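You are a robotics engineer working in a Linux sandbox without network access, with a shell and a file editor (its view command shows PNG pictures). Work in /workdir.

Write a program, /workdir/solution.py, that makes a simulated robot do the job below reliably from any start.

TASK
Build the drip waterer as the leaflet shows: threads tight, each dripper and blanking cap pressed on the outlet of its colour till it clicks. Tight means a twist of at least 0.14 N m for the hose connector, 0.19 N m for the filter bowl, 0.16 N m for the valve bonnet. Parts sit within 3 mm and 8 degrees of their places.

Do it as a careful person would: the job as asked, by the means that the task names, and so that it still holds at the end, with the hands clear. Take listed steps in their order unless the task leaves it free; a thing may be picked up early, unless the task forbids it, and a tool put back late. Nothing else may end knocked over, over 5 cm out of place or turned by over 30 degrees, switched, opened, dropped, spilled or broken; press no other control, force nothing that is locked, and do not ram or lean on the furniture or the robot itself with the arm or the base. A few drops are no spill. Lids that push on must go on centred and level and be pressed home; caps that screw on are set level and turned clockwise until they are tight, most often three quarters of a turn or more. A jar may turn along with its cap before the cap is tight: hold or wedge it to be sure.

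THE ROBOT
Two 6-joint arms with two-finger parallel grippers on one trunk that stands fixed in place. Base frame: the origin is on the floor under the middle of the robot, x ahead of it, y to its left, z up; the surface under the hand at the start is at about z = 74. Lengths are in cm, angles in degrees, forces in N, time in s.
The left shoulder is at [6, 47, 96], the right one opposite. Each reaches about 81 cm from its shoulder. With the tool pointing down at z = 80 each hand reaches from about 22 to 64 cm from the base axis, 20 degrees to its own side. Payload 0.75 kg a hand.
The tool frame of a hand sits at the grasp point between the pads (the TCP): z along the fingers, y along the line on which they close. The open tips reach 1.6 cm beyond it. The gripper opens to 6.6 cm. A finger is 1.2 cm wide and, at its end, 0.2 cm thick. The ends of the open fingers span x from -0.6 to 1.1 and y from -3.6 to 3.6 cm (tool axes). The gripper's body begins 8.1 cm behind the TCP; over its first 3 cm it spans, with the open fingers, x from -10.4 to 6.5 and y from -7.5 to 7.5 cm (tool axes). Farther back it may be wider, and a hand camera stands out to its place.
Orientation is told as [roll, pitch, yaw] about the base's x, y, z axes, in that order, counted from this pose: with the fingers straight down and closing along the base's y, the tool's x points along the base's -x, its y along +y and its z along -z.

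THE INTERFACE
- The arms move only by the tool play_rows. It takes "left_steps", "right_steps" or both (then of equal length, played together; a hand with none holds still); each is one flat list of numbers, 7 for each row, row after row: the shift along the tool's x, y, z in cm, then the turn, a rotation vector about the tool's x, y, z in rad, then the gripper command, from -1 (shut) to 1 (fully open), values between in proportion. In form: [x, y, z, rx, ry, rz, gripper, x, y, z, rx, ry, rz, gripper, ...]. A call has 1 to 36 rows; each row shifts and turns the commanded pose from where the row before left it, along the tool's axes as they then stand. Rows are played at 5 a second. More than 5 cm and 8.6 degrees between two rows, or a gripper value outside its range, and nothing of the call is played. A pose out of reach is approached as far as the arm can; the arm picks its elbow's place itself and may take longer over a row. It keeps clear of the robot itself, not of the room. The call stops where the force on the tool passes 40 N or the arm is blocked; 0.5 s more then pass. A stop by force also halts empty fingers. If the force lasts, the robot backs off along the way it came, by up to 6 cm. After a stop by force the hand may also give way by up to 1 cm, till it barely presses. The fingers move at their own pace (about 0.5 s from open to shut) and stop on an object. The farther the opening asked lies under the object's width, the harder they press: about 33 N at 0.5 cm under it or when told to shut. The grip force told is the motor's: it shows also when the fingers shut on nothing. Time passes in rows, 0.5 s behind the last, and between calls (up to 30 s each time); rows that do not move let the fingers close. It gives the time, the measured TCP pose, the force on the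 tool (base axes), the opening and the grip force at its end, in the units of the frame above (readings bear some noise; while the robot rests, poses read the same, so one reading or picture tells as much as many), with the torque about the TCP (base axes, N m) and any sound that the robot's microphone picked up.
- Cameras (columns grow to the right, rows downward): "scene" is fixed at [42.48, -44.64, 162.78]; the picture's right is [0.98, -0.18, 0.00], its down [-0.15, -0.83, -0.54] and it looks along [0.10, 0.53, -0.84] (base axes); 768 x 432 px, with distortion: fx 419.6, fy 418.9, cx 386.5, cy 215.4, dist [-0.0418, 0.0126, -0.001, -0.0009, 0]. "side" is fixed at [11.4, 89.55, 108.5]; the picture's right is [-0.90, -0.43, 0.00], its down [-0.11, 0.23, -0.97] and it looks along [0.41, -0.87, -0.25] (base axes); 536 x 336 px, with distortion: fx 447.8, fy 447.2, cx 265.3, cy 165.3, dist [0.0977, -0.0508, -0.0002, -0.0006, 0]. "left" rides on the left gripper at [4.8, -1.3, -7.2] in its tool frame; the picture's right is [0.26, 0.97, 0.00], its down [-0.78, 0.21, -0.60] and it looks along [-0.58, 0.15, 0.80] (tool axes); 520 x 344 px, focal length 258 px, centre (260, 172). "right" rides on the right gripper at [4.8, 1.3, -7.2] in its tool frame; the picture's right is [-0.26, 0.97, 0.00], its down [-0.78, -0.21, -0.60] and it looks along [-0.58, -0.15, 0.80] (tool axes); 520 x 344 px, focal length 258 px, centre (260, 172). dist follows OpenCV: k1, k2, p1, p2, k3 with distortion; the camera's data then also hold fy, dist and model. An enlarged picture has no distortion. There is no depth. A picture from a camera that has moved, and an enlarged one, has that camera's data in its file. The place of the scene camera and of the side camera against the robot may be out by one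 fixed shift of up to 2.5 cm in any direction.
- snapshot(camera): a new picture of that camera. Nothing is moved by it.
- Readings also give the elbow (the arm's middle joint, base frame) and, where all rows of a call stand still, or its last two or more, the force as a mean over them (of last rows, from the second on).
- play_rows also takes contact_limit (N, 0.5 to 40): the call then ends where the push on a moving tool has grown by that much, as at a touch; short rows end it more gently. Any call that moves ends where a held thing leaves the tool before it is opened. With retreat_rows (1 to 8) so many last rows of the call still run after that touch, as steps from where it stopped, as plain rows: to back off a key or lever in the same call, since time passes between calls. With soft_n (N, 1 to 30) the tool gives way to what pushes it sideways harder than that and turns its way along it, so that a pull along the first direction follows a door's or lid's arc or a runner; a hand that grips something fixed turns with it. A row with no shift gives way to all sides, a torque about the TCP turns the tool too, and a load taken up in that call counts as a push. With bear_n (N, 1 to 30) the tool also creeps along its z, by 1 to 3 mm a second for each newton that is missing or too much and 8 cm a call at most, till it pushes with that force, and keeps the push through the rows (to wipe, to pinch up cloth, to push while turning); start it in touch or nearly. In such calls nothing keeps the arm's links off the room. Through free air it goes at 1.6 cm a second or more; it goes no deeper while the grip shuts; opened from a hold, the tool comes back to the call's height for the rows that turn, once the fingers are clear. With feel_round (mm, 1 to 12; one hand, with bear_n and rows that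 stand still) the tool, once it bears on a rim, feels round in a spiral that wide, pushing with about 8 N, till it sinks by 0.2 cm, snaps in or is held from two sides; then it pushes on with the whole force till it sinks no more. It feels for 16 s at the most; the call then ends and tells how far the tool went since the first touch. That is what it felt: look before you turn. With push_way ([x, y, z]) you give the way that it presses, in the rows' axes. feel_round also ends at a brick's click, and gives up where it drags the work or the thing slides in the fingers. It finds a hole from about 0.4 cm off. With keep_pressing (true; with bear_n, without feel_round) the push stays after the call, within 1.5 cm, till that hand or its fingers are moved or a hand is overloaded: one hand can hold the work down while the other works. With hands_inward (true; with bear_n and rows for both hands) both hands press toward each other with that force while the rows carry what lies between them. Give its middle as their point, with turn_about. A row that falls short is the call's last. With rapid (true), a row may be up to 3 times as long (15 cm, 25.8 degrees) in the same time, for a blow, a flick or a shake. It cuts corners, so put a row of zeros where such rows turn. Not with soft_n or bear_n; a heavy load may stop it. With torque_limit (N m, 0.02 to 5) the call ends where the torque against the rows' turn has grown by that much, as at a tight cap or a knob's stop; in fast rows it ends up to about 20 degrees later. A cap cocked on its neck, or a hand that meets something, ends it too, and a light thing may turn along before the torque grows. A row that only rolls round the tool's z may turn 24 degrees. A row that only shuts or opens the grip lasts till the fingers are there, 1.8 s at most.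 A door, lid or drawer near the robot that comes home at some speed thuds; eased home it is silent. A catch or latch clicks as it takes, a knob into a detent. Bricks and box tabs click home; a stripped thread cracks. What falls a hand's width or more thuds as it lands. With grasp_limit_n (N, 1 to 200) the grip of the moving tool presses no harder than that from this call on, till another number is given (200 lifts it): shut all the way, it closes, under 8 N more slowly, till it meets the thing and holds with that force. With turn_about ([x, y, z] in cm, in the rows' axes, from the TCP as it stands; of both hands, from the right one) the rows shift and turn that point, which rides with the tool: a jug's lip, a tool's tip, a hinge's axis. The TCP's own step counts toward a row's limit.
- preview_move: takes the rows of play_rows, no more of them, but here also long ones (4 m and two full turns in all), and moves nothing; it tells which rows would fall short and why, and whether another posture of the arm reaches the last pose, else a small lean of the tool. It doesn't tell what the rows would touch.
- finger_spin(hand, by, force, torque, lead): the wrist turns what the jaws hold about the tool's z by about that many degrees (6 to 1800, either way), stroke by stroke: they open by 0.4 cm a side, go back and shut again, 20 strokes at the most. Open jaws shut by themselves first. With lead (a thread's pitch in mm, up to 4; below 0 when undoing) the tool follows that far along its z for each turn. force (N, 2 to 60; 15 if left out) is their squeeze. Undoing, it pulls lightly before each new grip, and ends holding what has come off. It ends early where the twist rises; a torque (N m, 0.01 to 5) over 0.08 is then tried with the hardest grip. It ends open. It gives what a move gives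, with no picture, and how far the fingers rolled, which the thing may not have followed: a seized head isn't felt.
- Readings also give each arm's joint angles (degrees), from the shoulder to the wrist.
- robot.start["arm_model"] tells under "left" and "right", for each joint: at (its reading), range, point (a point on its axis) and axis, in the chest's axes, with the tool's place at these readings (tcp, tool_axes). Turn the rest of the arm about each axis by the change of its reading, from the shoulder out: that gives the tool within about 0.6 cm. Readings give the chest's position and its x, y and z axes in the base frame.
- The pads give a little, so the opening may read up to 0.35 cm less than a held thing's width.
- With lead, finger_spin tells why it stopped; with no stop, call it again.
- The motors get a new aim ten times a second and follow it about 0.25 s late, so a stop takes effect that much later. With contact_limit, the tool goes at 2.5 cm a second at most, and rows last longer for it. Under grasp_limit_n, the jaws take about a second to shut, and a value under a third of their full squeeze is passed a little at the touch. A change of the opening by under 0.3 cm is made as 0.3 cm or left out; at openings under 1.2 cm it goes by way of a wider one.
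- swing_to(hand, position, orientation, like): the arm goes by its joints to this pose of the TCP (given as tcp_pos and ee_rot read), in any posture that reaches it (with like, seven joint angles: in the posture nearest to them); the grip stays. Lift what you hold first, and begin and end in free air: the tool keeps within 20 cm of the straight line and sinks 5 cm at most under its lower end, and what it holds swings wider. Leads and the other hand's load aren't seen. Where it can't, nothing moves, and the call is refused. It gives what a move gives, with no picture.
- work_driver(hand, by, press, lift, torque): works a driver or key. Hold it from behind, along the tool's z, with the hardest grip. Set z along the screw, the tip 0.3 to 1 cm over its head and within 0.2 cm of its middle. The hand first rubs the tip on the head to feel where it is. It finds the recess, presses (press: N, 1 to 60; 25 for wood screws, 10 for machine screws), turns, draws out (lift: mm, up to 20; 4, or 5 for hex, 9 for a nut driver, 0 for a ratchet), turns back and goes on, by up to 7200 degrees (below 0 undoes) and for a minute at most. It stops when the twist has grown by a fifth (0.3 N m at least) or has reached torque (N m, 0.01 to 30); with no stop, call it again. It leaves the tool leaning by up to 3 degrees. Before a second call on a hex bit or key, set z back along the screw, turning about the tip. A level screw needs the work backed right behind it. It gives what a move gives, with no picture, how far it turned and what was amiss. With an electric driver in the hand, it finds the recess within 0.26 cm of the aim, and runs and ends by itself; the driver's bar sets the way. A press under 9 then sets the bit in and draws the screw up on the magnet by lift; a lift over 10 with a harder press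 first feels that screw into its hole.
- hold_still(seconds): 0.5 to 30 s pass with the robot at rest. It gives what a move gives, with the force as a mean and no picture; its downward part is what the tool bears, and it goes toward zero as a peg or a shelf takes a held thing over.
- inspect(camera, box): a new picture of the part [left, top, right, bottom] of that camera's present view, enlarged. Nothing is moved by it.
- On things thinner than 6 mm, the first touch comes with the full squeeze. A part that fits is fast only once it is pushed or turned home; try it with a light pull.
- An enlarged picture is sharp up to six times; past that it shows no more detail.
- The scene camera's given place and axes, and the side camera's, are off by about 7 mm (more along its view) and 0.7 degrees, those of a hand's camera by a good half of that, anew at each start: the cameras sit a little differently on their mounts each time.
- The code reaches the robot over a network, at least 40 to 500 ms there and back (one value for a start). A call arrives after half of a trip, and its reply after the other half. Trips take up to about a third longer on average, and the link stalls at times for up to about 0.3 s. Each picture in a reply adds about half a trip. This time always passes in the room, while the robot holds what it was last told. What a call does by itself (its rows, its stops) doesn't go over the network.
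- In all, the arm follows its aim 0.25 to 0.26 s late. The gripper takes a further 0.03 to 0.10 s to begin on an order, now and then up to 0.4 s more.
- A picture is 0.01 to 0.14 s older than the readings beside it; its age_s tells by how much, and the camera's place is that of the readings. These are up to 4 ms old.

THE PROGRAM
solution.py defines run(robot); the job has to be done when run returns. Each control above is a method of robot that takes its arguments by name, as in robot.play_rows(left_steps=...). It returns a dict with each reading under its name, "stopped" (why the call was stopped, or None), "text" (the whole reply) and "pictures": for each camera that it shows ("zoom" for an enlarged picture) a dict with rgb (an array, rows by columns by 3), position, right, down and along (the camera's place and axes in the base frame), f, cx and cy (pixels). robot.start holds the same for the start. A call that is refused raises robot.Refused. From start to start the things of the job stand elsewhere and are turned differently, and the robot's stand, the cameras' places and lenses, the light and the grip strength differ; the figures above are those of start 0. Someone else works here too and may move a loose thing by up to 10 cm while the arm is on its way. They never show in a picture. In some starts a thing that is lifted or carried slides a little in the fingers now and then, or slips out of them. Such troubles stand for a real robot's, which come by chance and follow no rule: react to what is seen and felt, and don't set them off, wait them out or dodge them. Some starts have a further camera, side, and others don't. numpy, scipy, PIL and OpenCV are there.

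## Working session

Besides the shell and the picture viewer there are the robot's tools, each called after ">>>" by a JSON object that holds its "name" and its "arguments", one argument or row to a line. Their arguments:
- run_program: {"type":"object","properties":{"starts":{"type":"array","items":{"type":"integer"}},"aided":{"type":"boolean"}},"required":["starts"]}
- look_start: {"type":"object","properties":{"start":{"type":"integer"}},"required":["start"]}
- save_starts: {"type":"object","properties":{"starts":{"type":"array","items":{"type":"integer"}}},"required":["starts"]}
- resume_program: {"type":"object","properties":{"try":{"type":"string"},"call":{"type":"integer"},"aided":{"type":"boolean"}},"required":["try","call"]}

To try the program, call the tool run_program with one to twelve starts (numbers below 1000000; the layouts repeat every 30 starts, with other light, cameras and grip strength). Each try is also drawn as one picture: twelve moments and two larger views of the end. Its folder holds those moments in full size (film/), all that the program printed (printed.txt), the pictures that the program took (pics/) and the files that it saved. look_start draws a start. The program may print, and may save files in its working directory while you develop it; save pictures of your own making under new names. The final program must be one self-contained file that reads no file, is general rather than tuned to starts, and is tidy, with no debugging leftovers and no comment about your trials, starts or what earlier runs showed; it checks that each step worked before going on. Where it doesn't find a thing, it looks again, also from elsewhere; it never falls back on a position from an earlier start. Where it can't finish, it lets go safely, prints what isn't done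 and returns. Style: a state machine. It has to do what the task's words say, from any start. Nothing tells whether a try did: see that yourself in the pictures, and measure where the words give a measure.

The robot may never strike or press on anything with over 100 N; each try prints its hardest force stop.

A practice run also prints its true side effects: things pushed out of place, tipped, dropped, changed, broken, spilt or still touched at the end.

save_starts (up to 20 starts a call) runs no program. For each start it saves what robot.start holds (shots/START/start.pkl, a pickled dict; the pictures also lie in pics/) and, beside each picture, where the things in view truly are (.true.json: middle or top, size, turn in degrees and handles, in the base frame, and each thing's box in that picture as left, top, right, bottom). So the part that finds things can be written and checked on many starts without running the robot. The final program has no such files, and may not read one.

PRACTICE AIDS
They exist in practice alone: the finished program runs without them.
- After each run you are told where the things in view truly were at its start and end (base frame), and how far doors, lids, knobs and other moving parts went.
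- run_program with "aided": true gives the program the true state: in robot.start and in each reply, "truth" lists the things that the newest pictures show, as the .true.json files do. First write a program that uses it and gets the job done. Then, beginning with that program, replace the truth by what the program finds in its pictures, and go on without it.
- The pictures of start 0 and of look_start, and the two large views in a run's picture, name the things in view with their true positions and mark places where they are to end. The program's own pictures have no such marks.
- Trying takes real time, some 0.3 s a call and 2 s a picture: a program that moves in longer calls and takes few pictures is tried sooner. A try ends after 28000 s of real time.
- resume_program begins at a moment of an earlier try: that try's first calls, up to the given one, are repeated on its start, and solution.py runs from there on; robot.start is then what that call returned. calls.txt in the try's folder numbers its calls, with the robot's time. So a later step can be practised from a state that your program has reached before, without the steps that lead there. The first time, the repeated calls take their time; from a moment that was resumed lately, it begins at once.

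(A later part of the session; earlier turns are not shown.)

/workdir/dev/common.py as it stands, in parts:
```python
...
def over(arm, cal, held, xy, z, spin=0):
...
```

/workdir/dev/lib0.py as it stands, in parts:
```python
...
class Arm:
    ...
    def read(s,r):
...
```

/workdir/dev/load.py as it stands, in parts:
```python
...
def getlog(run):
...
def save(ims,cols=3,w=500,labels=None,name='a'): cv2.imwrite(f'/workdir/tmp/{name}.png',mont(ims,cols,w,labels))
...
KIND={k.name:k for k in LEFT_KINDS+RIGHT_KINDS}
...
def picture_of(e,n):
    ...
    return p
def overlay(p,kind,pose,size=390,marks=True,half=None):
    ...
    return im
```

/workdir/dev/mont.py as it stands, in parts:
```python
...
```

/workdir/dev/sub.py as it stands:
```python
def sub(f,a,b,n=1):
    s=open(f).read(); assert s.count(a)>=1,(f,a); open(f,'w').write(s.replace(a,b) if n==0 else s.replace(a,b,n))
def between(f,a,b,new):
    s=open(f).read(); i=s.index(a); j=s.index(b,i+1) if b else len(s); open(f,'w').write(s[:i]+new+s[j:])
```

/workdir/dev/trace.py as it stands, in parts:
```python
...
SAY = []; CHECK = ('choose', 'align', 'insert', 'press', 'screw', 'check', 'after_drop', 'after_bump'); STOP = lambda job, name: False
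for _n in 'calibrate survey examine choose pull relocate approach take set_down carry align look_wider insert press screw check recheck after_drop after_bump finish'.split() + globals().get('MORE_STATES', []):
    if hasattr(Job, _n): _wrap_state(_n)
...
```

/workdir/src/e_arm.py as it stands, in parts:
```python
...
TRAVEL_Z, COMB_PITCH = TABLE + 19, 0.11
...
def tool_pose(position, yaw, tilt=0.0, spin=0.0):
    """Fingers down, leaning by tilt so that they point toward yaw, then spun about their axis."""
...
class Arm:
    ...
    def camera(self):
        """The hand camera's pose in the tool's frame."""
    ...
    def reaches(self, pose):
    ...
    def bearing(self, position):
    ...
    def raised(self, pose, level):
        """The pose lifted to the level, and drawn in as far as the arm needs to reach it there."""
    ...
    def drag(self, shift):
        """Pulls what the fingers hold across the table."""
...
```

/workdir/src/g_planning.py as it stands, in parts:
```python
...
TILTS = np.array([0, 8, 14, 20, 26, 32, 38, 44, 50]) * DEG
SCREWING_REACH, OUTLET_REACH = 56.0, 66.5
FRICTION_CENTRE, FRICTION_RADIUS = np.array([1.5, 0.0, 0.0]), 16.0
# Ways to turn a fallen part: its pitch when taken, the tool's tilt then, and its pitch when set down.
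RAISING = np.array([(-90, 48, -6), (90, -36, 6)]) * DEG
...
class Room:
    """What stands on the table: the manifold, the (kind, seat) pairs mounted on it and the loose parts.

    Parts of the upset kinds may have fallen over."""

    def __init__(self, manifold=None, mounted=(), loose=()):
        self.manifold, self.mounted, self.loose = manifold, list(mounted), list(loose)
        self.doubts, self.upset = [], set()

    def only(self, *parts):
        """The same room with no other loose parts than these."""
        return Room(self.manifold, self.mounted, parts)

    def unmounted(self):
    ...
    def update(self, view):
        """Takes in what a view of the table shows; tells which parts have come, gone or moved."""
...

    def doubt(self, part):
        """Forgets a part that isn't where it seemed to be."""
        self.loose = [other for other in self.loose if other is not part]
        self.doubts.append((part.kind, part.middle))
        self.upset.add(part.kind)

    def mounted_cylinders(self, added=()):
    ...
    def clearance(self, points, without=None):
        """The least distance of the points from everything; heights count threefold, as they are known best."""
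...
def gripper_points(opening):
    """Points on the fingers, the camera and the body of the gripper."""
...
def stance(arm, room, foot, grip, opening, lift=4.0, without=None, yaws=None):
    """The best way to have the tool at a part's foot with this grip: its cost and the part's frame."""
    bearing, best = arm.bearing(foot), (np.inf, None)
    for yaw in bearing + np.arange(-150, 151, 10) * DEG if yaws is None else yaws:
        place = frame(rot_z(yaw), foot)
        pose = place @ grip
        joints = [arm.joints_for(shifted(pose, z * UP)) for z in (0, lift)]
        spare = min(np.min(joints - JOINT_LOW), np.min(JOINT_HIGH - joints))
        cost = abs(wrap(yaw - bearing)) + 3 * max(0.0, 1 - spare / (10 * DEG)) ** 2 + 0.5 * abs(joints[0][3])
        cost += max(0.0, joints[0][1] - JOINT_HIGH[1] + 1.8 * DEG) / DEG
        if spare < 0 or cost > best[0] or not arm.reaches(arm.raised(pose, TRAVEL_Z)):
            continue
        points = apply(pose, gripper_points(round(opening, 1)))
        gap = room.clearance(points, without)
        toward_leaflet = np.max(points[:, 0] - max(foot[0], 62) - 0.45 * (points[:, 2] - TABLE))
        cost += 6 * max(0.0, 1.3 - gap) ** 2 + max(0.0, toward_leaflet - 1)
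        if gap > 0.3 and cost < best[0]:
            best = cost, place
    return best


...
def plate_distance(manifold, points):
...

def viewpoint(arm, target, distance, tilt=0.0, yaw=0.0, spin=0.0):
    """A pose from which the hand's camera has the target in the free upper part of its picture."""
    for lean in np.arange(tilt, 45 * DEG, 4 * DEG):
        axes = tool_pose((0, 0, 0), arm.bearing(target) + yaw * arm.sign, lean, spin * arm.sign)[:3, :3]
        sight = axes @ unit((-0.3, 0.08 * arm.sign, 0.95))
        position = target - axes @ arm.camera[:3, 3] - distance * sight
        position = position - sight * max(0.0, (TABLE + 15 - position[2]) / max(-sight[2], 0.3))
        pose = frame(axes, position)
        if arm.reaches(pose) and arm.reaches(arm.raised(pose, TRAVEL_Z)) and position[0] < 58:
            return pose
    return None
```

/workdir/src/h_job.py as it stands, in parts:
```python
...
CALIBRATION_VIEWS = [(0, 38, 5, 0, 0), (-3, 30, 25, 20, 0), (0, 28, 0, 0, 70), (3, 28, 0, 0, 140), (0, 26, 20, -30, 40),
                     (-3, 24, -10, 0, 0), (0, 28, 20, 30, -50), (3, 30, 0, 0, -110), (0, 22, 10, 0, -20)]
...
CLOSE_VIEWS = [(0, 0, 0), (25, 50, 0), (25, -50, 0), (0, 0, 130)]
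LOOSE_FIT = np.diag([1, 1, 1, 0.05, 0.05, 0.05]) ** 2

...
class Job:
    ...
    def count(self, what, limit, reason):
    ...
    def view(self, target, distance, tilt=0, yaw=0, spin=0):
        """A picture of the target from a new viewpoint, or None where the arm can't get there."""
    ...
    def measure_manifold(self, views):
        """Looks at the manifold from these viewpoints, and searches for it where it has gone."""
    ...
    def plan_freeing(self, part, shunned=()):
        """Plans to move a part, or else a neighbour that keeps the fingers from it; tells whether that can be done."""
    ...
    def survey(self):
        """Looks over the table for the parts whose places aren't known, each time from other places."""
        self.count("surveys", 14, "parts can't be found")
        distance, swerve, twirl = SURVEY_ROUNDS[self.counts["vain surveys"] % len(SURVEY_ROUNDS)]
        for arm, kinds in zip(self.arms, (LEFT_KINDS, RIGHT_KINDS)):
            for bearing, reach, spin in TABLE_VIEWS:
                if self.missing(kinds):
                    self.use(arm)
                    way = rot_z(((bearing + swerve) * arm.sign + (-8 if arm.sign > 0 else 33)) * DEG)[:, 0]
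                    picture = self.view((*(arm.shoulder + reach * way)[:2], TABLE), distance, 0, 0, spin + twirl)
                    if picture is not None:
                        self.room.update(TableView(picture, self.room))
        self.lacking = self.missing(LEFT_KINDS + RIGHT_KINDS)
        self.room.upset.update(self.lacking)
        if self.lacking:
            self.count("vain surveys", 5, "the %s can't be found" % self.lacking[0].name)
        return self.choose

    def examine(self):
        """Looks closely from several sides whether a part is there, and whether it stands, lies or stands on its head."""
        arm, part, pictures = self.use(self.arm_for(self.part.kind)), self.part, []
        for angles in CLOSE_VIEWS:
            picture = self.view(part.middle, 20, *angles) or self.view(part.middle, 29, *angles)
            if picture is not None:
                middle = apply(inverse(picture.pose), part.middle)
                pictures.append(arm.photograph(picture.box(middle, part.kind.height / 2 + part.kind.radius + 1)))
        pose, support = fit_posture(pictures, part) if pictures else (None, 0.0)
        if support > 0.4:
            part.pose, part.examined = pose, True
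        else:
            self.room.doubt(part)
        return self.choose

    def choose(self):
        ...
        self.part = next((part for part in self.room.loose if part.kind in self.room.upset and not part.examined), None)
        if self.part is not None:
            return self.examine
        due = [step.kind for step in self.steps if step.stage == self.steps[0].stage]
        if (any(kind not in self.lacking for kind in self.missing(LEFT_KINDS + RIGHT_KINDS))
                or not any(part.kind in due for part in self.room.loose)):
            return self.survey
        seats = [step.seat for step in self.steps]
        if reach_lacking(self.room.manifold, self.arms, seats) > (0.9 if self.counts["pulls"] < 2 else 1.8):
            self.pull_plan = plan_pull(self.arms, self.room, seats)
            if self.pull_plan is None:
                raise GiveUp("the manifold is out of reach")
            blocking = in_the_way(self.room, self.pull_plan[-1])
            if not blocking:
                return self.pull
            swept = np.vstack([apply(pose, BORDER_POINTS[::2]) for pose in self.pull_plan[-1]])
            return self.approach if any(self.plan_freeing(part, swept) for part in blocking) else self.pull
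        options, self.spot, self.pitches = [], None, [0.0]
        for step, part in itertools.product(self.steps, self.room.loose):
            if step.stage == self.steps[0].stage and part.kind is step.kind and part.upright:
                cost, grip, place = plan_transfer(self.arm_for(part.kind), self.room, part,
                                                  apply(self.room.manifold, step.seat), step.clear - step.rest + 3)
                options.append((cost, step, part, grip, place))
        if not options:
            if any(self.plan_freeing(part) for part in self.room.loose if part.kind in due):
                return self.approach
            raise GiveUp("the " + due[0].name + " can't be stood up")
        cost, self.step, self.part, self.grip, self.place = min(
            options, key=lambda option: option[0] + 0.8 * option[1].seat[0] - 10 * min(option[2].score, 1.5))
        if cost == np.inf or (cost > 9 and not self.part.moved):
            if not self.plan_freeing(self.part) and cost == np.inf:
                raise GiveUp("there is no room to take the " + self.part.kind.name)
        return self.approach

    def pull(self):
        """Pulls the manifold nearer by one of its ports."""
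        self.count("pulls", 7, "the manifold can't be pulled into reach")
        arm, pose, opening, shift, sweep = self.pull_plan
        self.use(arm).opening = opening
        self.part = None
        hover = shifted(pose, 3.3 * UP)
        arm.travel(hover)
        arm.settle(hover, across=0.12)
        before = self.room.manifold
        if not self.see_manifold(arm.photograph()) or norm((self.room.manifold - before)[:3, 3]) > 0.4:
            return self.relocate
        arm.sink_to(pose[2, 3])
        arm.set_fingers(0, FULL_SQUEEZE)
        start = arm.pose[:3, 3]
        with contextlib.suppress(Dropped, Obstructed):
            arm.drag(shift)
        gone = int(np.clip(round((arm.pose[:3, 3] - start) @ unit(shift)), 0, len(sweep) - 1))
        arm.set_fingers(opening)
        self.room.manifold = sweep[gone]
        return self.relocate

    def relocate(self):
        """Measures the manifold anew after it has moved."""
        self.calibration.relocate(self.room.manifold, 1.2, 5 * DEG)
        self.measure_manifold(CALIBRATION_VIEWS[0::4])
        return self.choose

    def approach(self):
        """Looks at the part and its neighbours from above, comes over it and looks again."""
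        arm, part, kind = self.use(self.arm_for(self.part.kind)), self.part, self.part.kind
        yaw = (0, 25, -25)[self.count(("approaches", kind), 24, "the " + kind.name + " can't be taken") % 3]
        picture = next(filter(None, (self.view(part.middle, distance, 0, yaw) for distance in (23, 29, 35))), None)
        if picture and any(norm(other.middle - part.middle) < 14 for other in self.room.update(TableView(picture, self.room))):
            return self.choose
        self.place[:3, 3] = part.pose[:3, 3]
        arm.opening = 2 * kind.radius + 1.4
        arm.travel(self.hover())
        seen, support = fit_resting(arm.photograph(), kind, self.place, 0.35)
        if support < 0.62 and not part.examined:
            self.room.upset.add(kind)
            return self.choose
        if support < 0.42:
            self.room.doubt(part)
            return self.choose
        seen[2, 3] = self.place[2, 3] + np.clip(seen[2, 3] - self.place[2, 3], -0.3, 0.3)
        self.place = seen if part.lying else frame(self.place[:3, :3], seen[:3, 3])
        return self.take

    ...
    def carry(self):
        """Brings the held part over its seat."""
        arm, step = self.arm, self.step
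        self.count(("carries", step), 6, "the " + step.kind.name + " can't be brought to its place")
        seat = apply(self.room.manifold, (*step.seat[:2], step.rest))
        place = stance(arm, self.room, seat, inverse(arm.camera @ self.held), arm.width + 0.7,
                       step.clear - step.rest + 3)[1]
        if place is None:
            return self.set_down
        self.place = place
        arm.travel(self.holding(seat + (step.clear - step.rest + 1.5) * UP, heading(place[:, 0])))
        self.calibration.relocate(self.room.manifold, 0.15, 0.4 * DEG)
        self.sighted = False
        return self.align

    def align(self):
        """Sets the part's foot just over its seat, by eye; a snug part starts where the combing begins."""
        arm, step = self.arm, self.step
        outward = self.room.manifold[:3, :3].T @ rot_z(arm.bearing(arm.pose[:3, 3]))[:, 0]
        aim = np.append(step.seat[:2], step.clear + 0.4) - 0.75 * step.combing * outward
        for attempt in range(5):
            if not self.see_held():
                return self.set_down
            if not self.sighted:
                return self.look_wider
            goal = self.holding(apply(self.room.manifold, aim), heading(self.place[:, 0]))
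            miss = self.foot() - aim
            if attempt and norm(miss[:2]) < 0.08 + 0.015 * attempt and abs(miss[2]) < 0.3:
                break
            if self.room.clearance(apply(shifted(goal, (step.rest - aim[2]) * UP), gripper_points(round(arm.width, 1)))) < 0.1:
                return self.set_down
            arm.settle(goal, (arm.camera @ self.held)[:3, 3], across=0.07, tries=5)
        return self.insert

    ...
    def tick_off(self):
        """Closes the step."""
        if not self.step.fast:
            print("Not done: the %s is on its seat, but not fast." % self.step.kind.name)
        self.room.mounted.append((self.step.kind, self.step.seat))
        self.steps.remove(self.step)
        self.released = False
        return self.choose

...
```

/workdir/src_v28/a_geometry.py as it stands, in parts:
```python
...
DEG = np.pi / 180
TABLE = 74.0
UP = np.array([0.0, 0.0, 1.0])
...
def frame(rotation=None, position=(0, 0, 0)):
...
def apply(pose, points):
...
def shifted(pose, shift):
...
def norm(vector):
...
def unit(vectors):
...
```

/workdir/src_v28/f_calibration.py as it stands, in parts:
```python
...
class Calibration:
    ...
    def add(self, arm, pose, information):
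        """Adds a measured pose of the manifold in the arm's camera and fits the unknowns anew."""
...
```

```bash
cd /workdir && python3 tmp/pulls.py 032; grep -h 'pull >' runs/032*/trace.txt | cut -c1-100
```

```text
start122 l h [-1.2  0.   5.9] len 8 way -91 turn plan 4.7 got 6.6 handle err [-0.2 -0.2] corner err 0.9
start125 l h [-8.   0.   5.9] len 15 way -38 turn plan 17.1 got 4.9 handle err [-0.5 -0.3] corner err 6.1
start128 l h [-8.   0.   5.9] len 15 way -81 turn plan 23.4 got 27.3 handle err [ 1.3 -2.2] corner err 3.5
start128 l h [-14.8   0.    5.9] len 2 way -109 turn plan 3.4 got 3.9 handle err [-0.  -0.5] corner err 0.6
start134 l h [-1.6 -0.1  6. ] len 15 way -82 turn plan 8.8 got 9.8 handle err [ 0.1 -0.1] corner err 0.5
start139 l h [-1.2  0.   5.9] len 9 way -70 turn plan 5.1 got 5.4 handle err [-0.2 -0.2] corner err 0.4
start140 l h [-8.3 -0.2  6. ] len 16 way -79 turn plan 24.9 got 27.6 handle err [ 0.1 -1.1] corner err 1.7
start142 l h [-1.5 -0.1  6. ] len 7 way -89 turn plan 4.1 got 6.4 handle err [ 0.1 -0. ] corner err 0.9
start143 l h [-8.3 -0.2  6. ] len 18 way -65 turn plan 27.4 got 22.3 handle err [ 0.3 -0.5] corner err 2.4
start146 l h [-1.2  0.   5.9] len 8 way -44 turn plan 3.4 got 2.1 handle err [-0.5 -0.4] corner err 1.1
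start51 l h [-1.5 -0.1  6. ] len 11 way -74 turn plan 6.3 got 6.5 handle err [-0.1 -0. ] corner err 0.2
 177  94 pull > relocate  set2:0.06 m137/156 F-10/20
 318 193 pull > relocate  set4:0.03 m71/74 F-12/9
 175  97 pull > relocate  set4:0.10 m91/104 F-9/7
 218 123 pull > relocate  set2:0.10 m84/105 F-11/4
 262 171 pull > relocate  set4:0.04 m85/102 F-8/9
 208 122 pull > relocate  set1:0.02 m126/136 F-11/7
 201 111 pull > relocate  set3:0.04 m81/87 F-10/12
 183 112 pull > relocate  set2:0.09 m93/109 F-12/2
 242 148 pull > relocate  set3:0.07 m45/45 F-13/16
 220 150 pull > relocate  set3:0.12 m97/101 F-12/9
 201 128 pull > relocate  set3:0.08 m97/110 F-12/8
```

```bash
cd /workdir && python3 - <<'E'
exec(open('dev/sub.py').read())
f='src/g_planning.py'
between(f,'def viewpoint(',None,'''def viewpoint(arm, target, distance, tilt=0.0, yaw=0.0, spin=0.0):
    """A pose from which the hand's camera has the target in the free upper part of its picture.

    The tool leans more, or keeps farther off, where it has to; it stays short of the leaflet."""
    for distance, lean in itertools.product(np.arange(distance, max(distance + 1, 42), 6), np.arange(tilt, 45 * DEG, 4 * DEG)):
        axes = tool_pose((0, 0, 0), arm.bearing(target) + yaw * arm.sign, lean, spin * arm.sign)[:3, :3]
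        sight = axes @ unit((-0.3, 0.08 * arm.sign, 0.95))
        position = target - axes @ arm.camera[:3, 3] - distance * sight
        position = position - sight * max(0.0, (TABLE + 15 - position[2]) / max(-sight[2], 0.3))
        pose = frame(axes, position)
        if position[0] < 58 and arm.reaches(pose) and arm.reaches(arm.raised(pose, TRAVEL_Z)):
            return pose
    return None
''')
sub(f,'SCREWING_REACH, OUTLET_REACH = 56.0, 66.5\n','SCREWING_REACH, OUTLET_REACH = 56.0, 66.5\nUSUAL_MARGIN, LONGEST_PULL = 0.3, 10\n')
sub(f,'''    Parts of the upset kinds may have fallen over."""

    def __init__(self, manifold=None, mounted=(), loose=()):''','''    Parts of the upset kinds may have fallen over.  The margin is the least gap for the fingers."""

    def __init__(self, manifold=None, mounted=(), loose=(), margin=USUAL_MARGIN):''')
sub(f,'self.doubts, self.upset = [], set()','self.doubts, self.upset, self.margin = [], set(), margin')
sub(f,'Room(self.manifold, self.mounted, parts)','Room(self.manifold, self.mounted, parts, self.margin)')
sub(f,'if gap > 0.3 and cost','if gap > room.margin and cost')
sub(f,'''    def doubt(self, part):
        """Forgets a part that isn't where it seemed to be."""
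        self.loose = [other for other in self.loose if other is not part]
        self.doubts.append((part.kind, part.middle))
        self.upset.add(part.kind)
''','''    def forget(self, parts):
        """Drops parts that have to be looked for anew."""
        self.loose = [part for part in self.loose if part not in parts]
        self.upset.update(part.kind for part in parts)

    def doubt(self, part):
        """Forgets a part that isn't where it seemed to be."""
        self.forget([part])
        self.doubts.append((part.kind, part.middle))
''')
f='src/h_job.py'
sub(f,'self.view(part.middle, 20, *angles) or self.view(part.middle, 29, *angles)','self.view(part.middle, 20, *angles)')
sub(f,'''        picture = next(filter(None, (self.view(part.middle, distance, 0, yaw) for distance in (23, 29, 35))), None)
''','''        picture = self.view(part.middle, 23, 0, yaw)
''')
sub(f,'''        if support > 0.4:
            part.pose''','''        if support > 0.55:
            part.pose''')
sub(f,'''        if support < 0.62 and not part.examined:
            self.room.upset.add(kind)
            return self.choose
        if support < 0.42:
            self.room.doubt(part)
            return self.choose
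''','''        if support < 0.4:
            self.room.doubt(part)
            return self.choose
        if support < 0.6 and not part.examined:
            self.room.upset.add(kind)
            return self.choose
''')
sub(f,'(0.9 if self.counts["pulls"] < 2 else 1.8)','(0.9 if self.counts["pulls"] < 4 else 1.8)')
sub(f,'self.count("pulls", 7,','self.count("pulls", 9,')
sub(f,'self.count("surveys", 14,','self.count("surveys", 20,')
sub(f,'''        """Pulls the manifold nearer by one of its ports."""''','''        """Pulls the manifold nearer by one of its ports; a long way in stages, as it may swivel."""''')
sub(f,'''            arm.drag(shift)
''','''            arm.drag(shift / np.ceil(norm(shift) / LONGEST_PULL))
''')
sub(f,'''        """Measures the manifold anew after it has moved."""''','''        """Measures the manifold anew after it has moved, and forgets the parts that it may have touched."""''')
sub(f,'''        self.measure_manifold(CALIBRATION_VIEWS[0::4])
''','''        self.measure_manifold(CALIBRATION_VIEWS[0::4])
        self.room.forget([part for part in self.room.loose
                          if plate_distance(self.room.manifold, part.middle) < part.kind.radius + 0.6])
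''')
between(f,'''        if not options:
''','''    def pull(self):''','''        if not options:
            fallen = [part for part in self.room.loose if part.kind in due]
            self.part = fallen[0]
            return self.approach if any(self.plan_freeing(part) for part in fallen) else self.look_again
        cost, self.step, self.part, self.grip, self.place = min(
            options, key=lambda option: option[0] + 0.8 * option[1].seat[0] - 10 * min(option[2].score, 1.5))
        if cost == np.inf or (cost > 9 and not self.part.moved):
            if not self.plan_freeing(self.part) and cost == np.inf:
                return self.look_again
        return self.approach

    def look_again(self):
        """Where there is no way to take a part, looks at its corner anew and makes do with less room."""
        tries = self.count(("cramped", self.part.kind), 4, "there is no way to take the " + self.part.kind.name)
        self.room.margin = 0.1 - 0.15 * tries
        self.room.forget([part for part in self.room.loose if norm(part.middle - self.part.middle) < 10])
        return self.relocate

''')
sub(f,'''        seat = apply(self.room.manifold, (*step.seat[:2], step.rest))
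''','''        seat = apply(self.room.manifold, (*step.seat[:2], step.rest + LAST_DROP))
''')
sub(f,'''            if self.room.clearance(apply(shifted(goal, (step.rest - aim[2]) * UP), gripper_points(round(arm.width, 1)))) < 0.1:
''','''            lowest = shifted(goal, (step.rest + LAST_DROP - aim[2]) * UP)
            if self.room.clearance(apply(lowest, gripper_points(round(arm.width, 1)))) < self.room.margin - 0.2:
''')
sub(f,'''LOOSE_FIT =''','''# So far a part may sink home by itself where the fingers can't go deeper.
LAST_DROP = 0.15
LOOSE_FIT =''')
sub(f,'''        self.steps.remove(self.step)
        self.released = False
''','''        self.steps.remove(self.step)
        self.released, self.room.margin = False, USUAL_MARGIN
''')
sub('dev/trace.py',"'calibrate survey examine choose","'calibrate survey examine look_again choose")
E
grep -n "relocate\|self.arm = \|def use" src/h_job.py; grep -c 'Dropped' runs/032*/trace.txt; grep -h 'align >' runs/032*/trace.txt | grep -o 'inhand \[[^]]*\] \[[^]]*\]' | tr -d '[]' | awk '{if ($2*$2>0.2 || $4*$4>0.3 || $5*$5>25) print}'
```

```text
89:    def use(self, arm):
93:            self.arm = other
95:        self.arm = arm
133:                self.calibration.relocate(pose, 2.0 if self.room.manifold is None else 1.0, 4 * DEG)
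150:        self.calibration.relocate(self.room.manifold, 0.4, 1.2 * DEG)
305:        return self.relocate
318:            return self.relocate
327:        return self.relocate
329:    def relocate(self):
331:        self.calibration.relocate(self.room.manifold, 1.2, 5 * DEG)
410:        self.calibration.relocate(self.room.manifold, 0.15, 0.4 * DEG)
443:        return self.relocate
589:        return self.calibrate if self.steps is None else self.relocate
runs/032_start122/trace.txt:0
runs/032_start125/trace.txt:0
runs/032_start128/trace.txt:0
runs/032_start134/trace.txt:0
runs/032_start139/trace.txt:0
runs/032_start140/trace.txt:0
runs/032_start142/trace.txt:0
runs/032_start143/trace.txt:0
runs/032_start146/trace.txt:0
runs/032_start51/trace.txt:0
inhand 0.64 0.06 1.86 -5.9 -0.1
```

```bash
cd /workdir && grep -B4 -A5 'inhand \[0.64' runs/032*/trace.txt | cut -c6-300; grep -h 'insert > align\|> set_down\|recheck\|look_wider' runs/032*/trace.txt | grep -v 'take >' | cut -c1-170
```

```text
032_start128/trace.txt- 549 307 choose > approach valve spring -> seat tilt 0 az 0 at [45.85 37.23]
032_start128/trace.txt- 566 317 approach > take  / s0.80
032_start128/trace.txt- 578 323 take > carry w 1.42 held-plan [0.14 0.   0.1 ] set2:0.02
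032_start128/trace.txt- 585 326 carry > align 
032_start128/trace.txt: 601 335 align > set_down foot [0.3  0.13 3.01] inhand [0.64 0.06 1.86] [-5.9 -0.1] F [0. 0. 1.] s0.73 m32/35 set5:0.12 s0.64 s0.89 m34/38
032_start128/trace.txt- 627 349 set_down > choose  s0.92 s0.56 s0.62 set2:0.01
032_start128/trace.txt- 627 349 choose > approach valve spring -> seat tilt 0 az 0 at [54.91 38.01]
032_start128/trace.txt- 642 359 approach > take  / s0.78
032_start128/trace.txt- 656 366 take > carry w 1.33 held-plan [-0.05  0.    0.06] set3:0.10
032_start128/trace.txt- 664 369 carry > align 
 405 210 insert > align foot [-0.01 -0.05  2.12] inhand [-0.16  0.15  0.06] [-0.3 -0.7] F [-1.  3. -6.] s0.73 m35/36
1074 620 insert > align foot [0.36 0.29 1.84] inhand [ 0.1  -0.15  0.1 ] [ 3.4 -0.5] F [-2.  0. -5.] s0.81 m38/43
 601 335 align > set_down foot [0.3  0.13 3.01] inhand [0.64 0.06 1.86] [-5.9 -0.1] F [0. 0. 1.] s0.73 m32/35 set5:0.12 s0.64 s0.89 m34/38
 566 345 carry > set_down 
 614 376 carry > set_down 
 868 474 insert > align foot [ 0.2  -0.02  1.82] inhand [0.03 0.09 0.12] [0.7 0.1] F [-1.  1. -7.] s0.78 m40/45
 314 197 insert > align foot [0.11 0.01 2.32] inhand [ 0.02 -0.05  0.08] [ 0.5 -0.5] F [-1.  2. -5.] s0.75 m49/52
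 515 304 carry > set_down 
 593 355 insert > align foot [ 0.16 -0.01  2.63] inhand [ 0.04 -0.11 -0.04] [0.4 0. ] F [-3.  3. -6.] s0.83 m34/39
 476 312 insert > align foot [-0.25 -0.18  2.26] inhand [ 0.15 -0.04  0.07] [0.3 0.1] F [-2.  2. -6.] s0.70 m100/109
 261 172 insert > align foot [0.08 0.   2.16] inhand [-0.27 -0.07  0.07] [ 0.5 -0.5] F [-0. -1. -5.] s0.74 m45/54
 457 284 carry > set_down 
 504 316 carry > set_down 
 546 346 carry > set_down 
```

```bash
cd /workdir && cat dev/fits.py; rm -f tmp/a.png; python3 - <<'E'
exec(open('/workdir/dev/load.py').read())
log=getlog('032_start128');ims=[];L=[]
for i,e in enumerate(log):
    if e['kind']=='snapshot': last=e
    if e['kind']=='note' and e['tag']=='pose': n=e
    if e['kind']=='note' and e['tag']=='fit' and 326<=e['n']<=380:
        p=picture_of(last,n);k=KIND[e['kind_']];ims.append(overlay(p,k,e['T'],300,half=2.6));t=[t for t in last['r']['truth'] if t['name']==k.name]
        L.append('%d s%.2f w%.2f'%(e['n'],e['s'],n['w']));print(L[-1],apply(p.pose@e['T'],[0,0,.95]),t and (t[0]['centre'],t[0]['tilt']))
save(ims[:10],5,300,L[:10])
E
```

```text
# fits.py RUN calls  : overlays of the last fit for each picture, whole picture or crop
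exec(open('/workdir/dev/load.py').read())
def fit_views(run,ns,half=None,whole=False):
    log=getlog(run);ims=[];labels=[]
    for e,n in shots(run):
        if e['n'] not in ns: continue
        p=picture_of(e,n);fs=[x for x in log if x['kind']=='note' and x['tag']=='fit' and x['n']==e['n']]
        if whole or not fs:
            im=bgr(p,1,0.8);M=inverse(p.pose)@n['M'];cyl=[(s[:2],r,s[2]+t) for k,s in n['mounted'] for r,_,t,_ in KIND[k].layers()]
            pts=LINE_POINTS[unblocked(LINE_POINTS,inverse(M)[:3,3],cyl)];px=p.project(apply(M,pts));dots(im,px[p.shows(px)],(0,0,255),r=.6)
            cs,_=cv2.findContours(p.hidden,cv2.RETR_LIST,cv2.CHAIN_APPROX_SIMPLE);cv2.drawContours(im,cs,-1,(255,0,0),1)
        else:
            f=max(fs,key=lambda x:x['s']);im=overlay(p,KIND[f['kind_']],f['T'],half=half)
        ims.append(im);labels.append(f"{e['n']} {e['tag']}")
    return ims,labels
if __name__=='__main__':
    ims=[];labels=[];whole='w' in sys.argv
    a=[x for x in sys.argv[1:] if x!='w']
    for run,sel in zip(a[::2],a[1::2]):
        ns=[]
        for p in sel.split(','):
            q=p.split('-');ns+=list(range(int(q[0]),int(q[-1])+1))
        i,l=fit_views(run,ns,3.2,whole);ims+=i;labels+=l
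    save(ims,3 if whole else 4,520 if whole else 390,labels)
328 s0.73 w1.33 [44.32  6.54 84.1 ] ([44.3, 6.4, 84.2], 9)
335 s0.64 w1.33 [44.43  6.26 84.31] ([44.5, 6.0, 84.6], 11)
335 s0.89 w1.33 [44.8   5.87 86.16] ([44.5, 6.0, 84.6], 11)
337 s0.92 w1.33 [44.75  5.88 86.2 ] ([44.5, 6.0, 84.5], 11)
342 s0.56 w1.33 [54.97 38.31 77.85] ([55.3, 38.0, 78.1], 12)
342 s0.62 w1.33 [55.05 38.26 78.13] ([55.3, 38.0, 78.1], 12)
359 s0.78 w2.70 [55.31 38.52 74.94] ([55.5, 38.2, 75.0], 0)
371 s0.74 w1.33 [44.61  6.   85.47] ([44.7, 5.8, 85.5], 0)
376 s0.78 w1.33 [44.6   6.06 84.53] ([44.7, 5.9, 84.5], 1)
```

View /workdir/tmp/a.png

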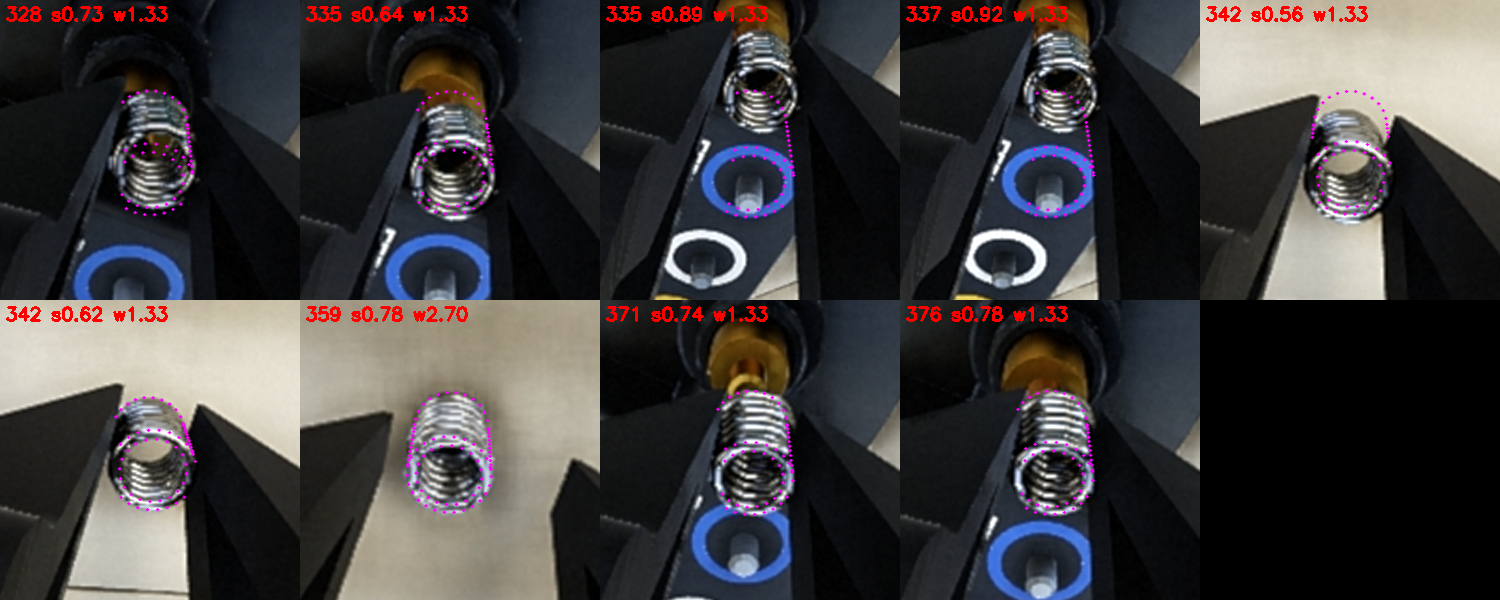

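```bash
cd /workdir; ls; wc -l src/*.py; cat dev/build.sh; ls runs | tail -5
```

```text
__pycache__
data
dev
pics
runs
shots
solution.py
src
src_v26
src_v28
start0
tmp
   109 src/a_geometry.py
   107 src/b_picture.py
    47 src/b_shades.py
   230 src/c_manifold.py
   242 src/d_parts.py
   343 src/e_arm.py
    68 src/f_calibration.py
   307 src/g_planning.py
   135 src/g_search.py
   608 src/h_job.py
  2196 total
#!/bin/bash
# build.sh [extra files...]: src + extras -> solution.py
cd /workdir; cat src/*.py "$@" > solution.py; python3 -m py_compile solution.py && wc -l solution.py
032_start140
032_start142
032_start143
032_start146
032_start51
```

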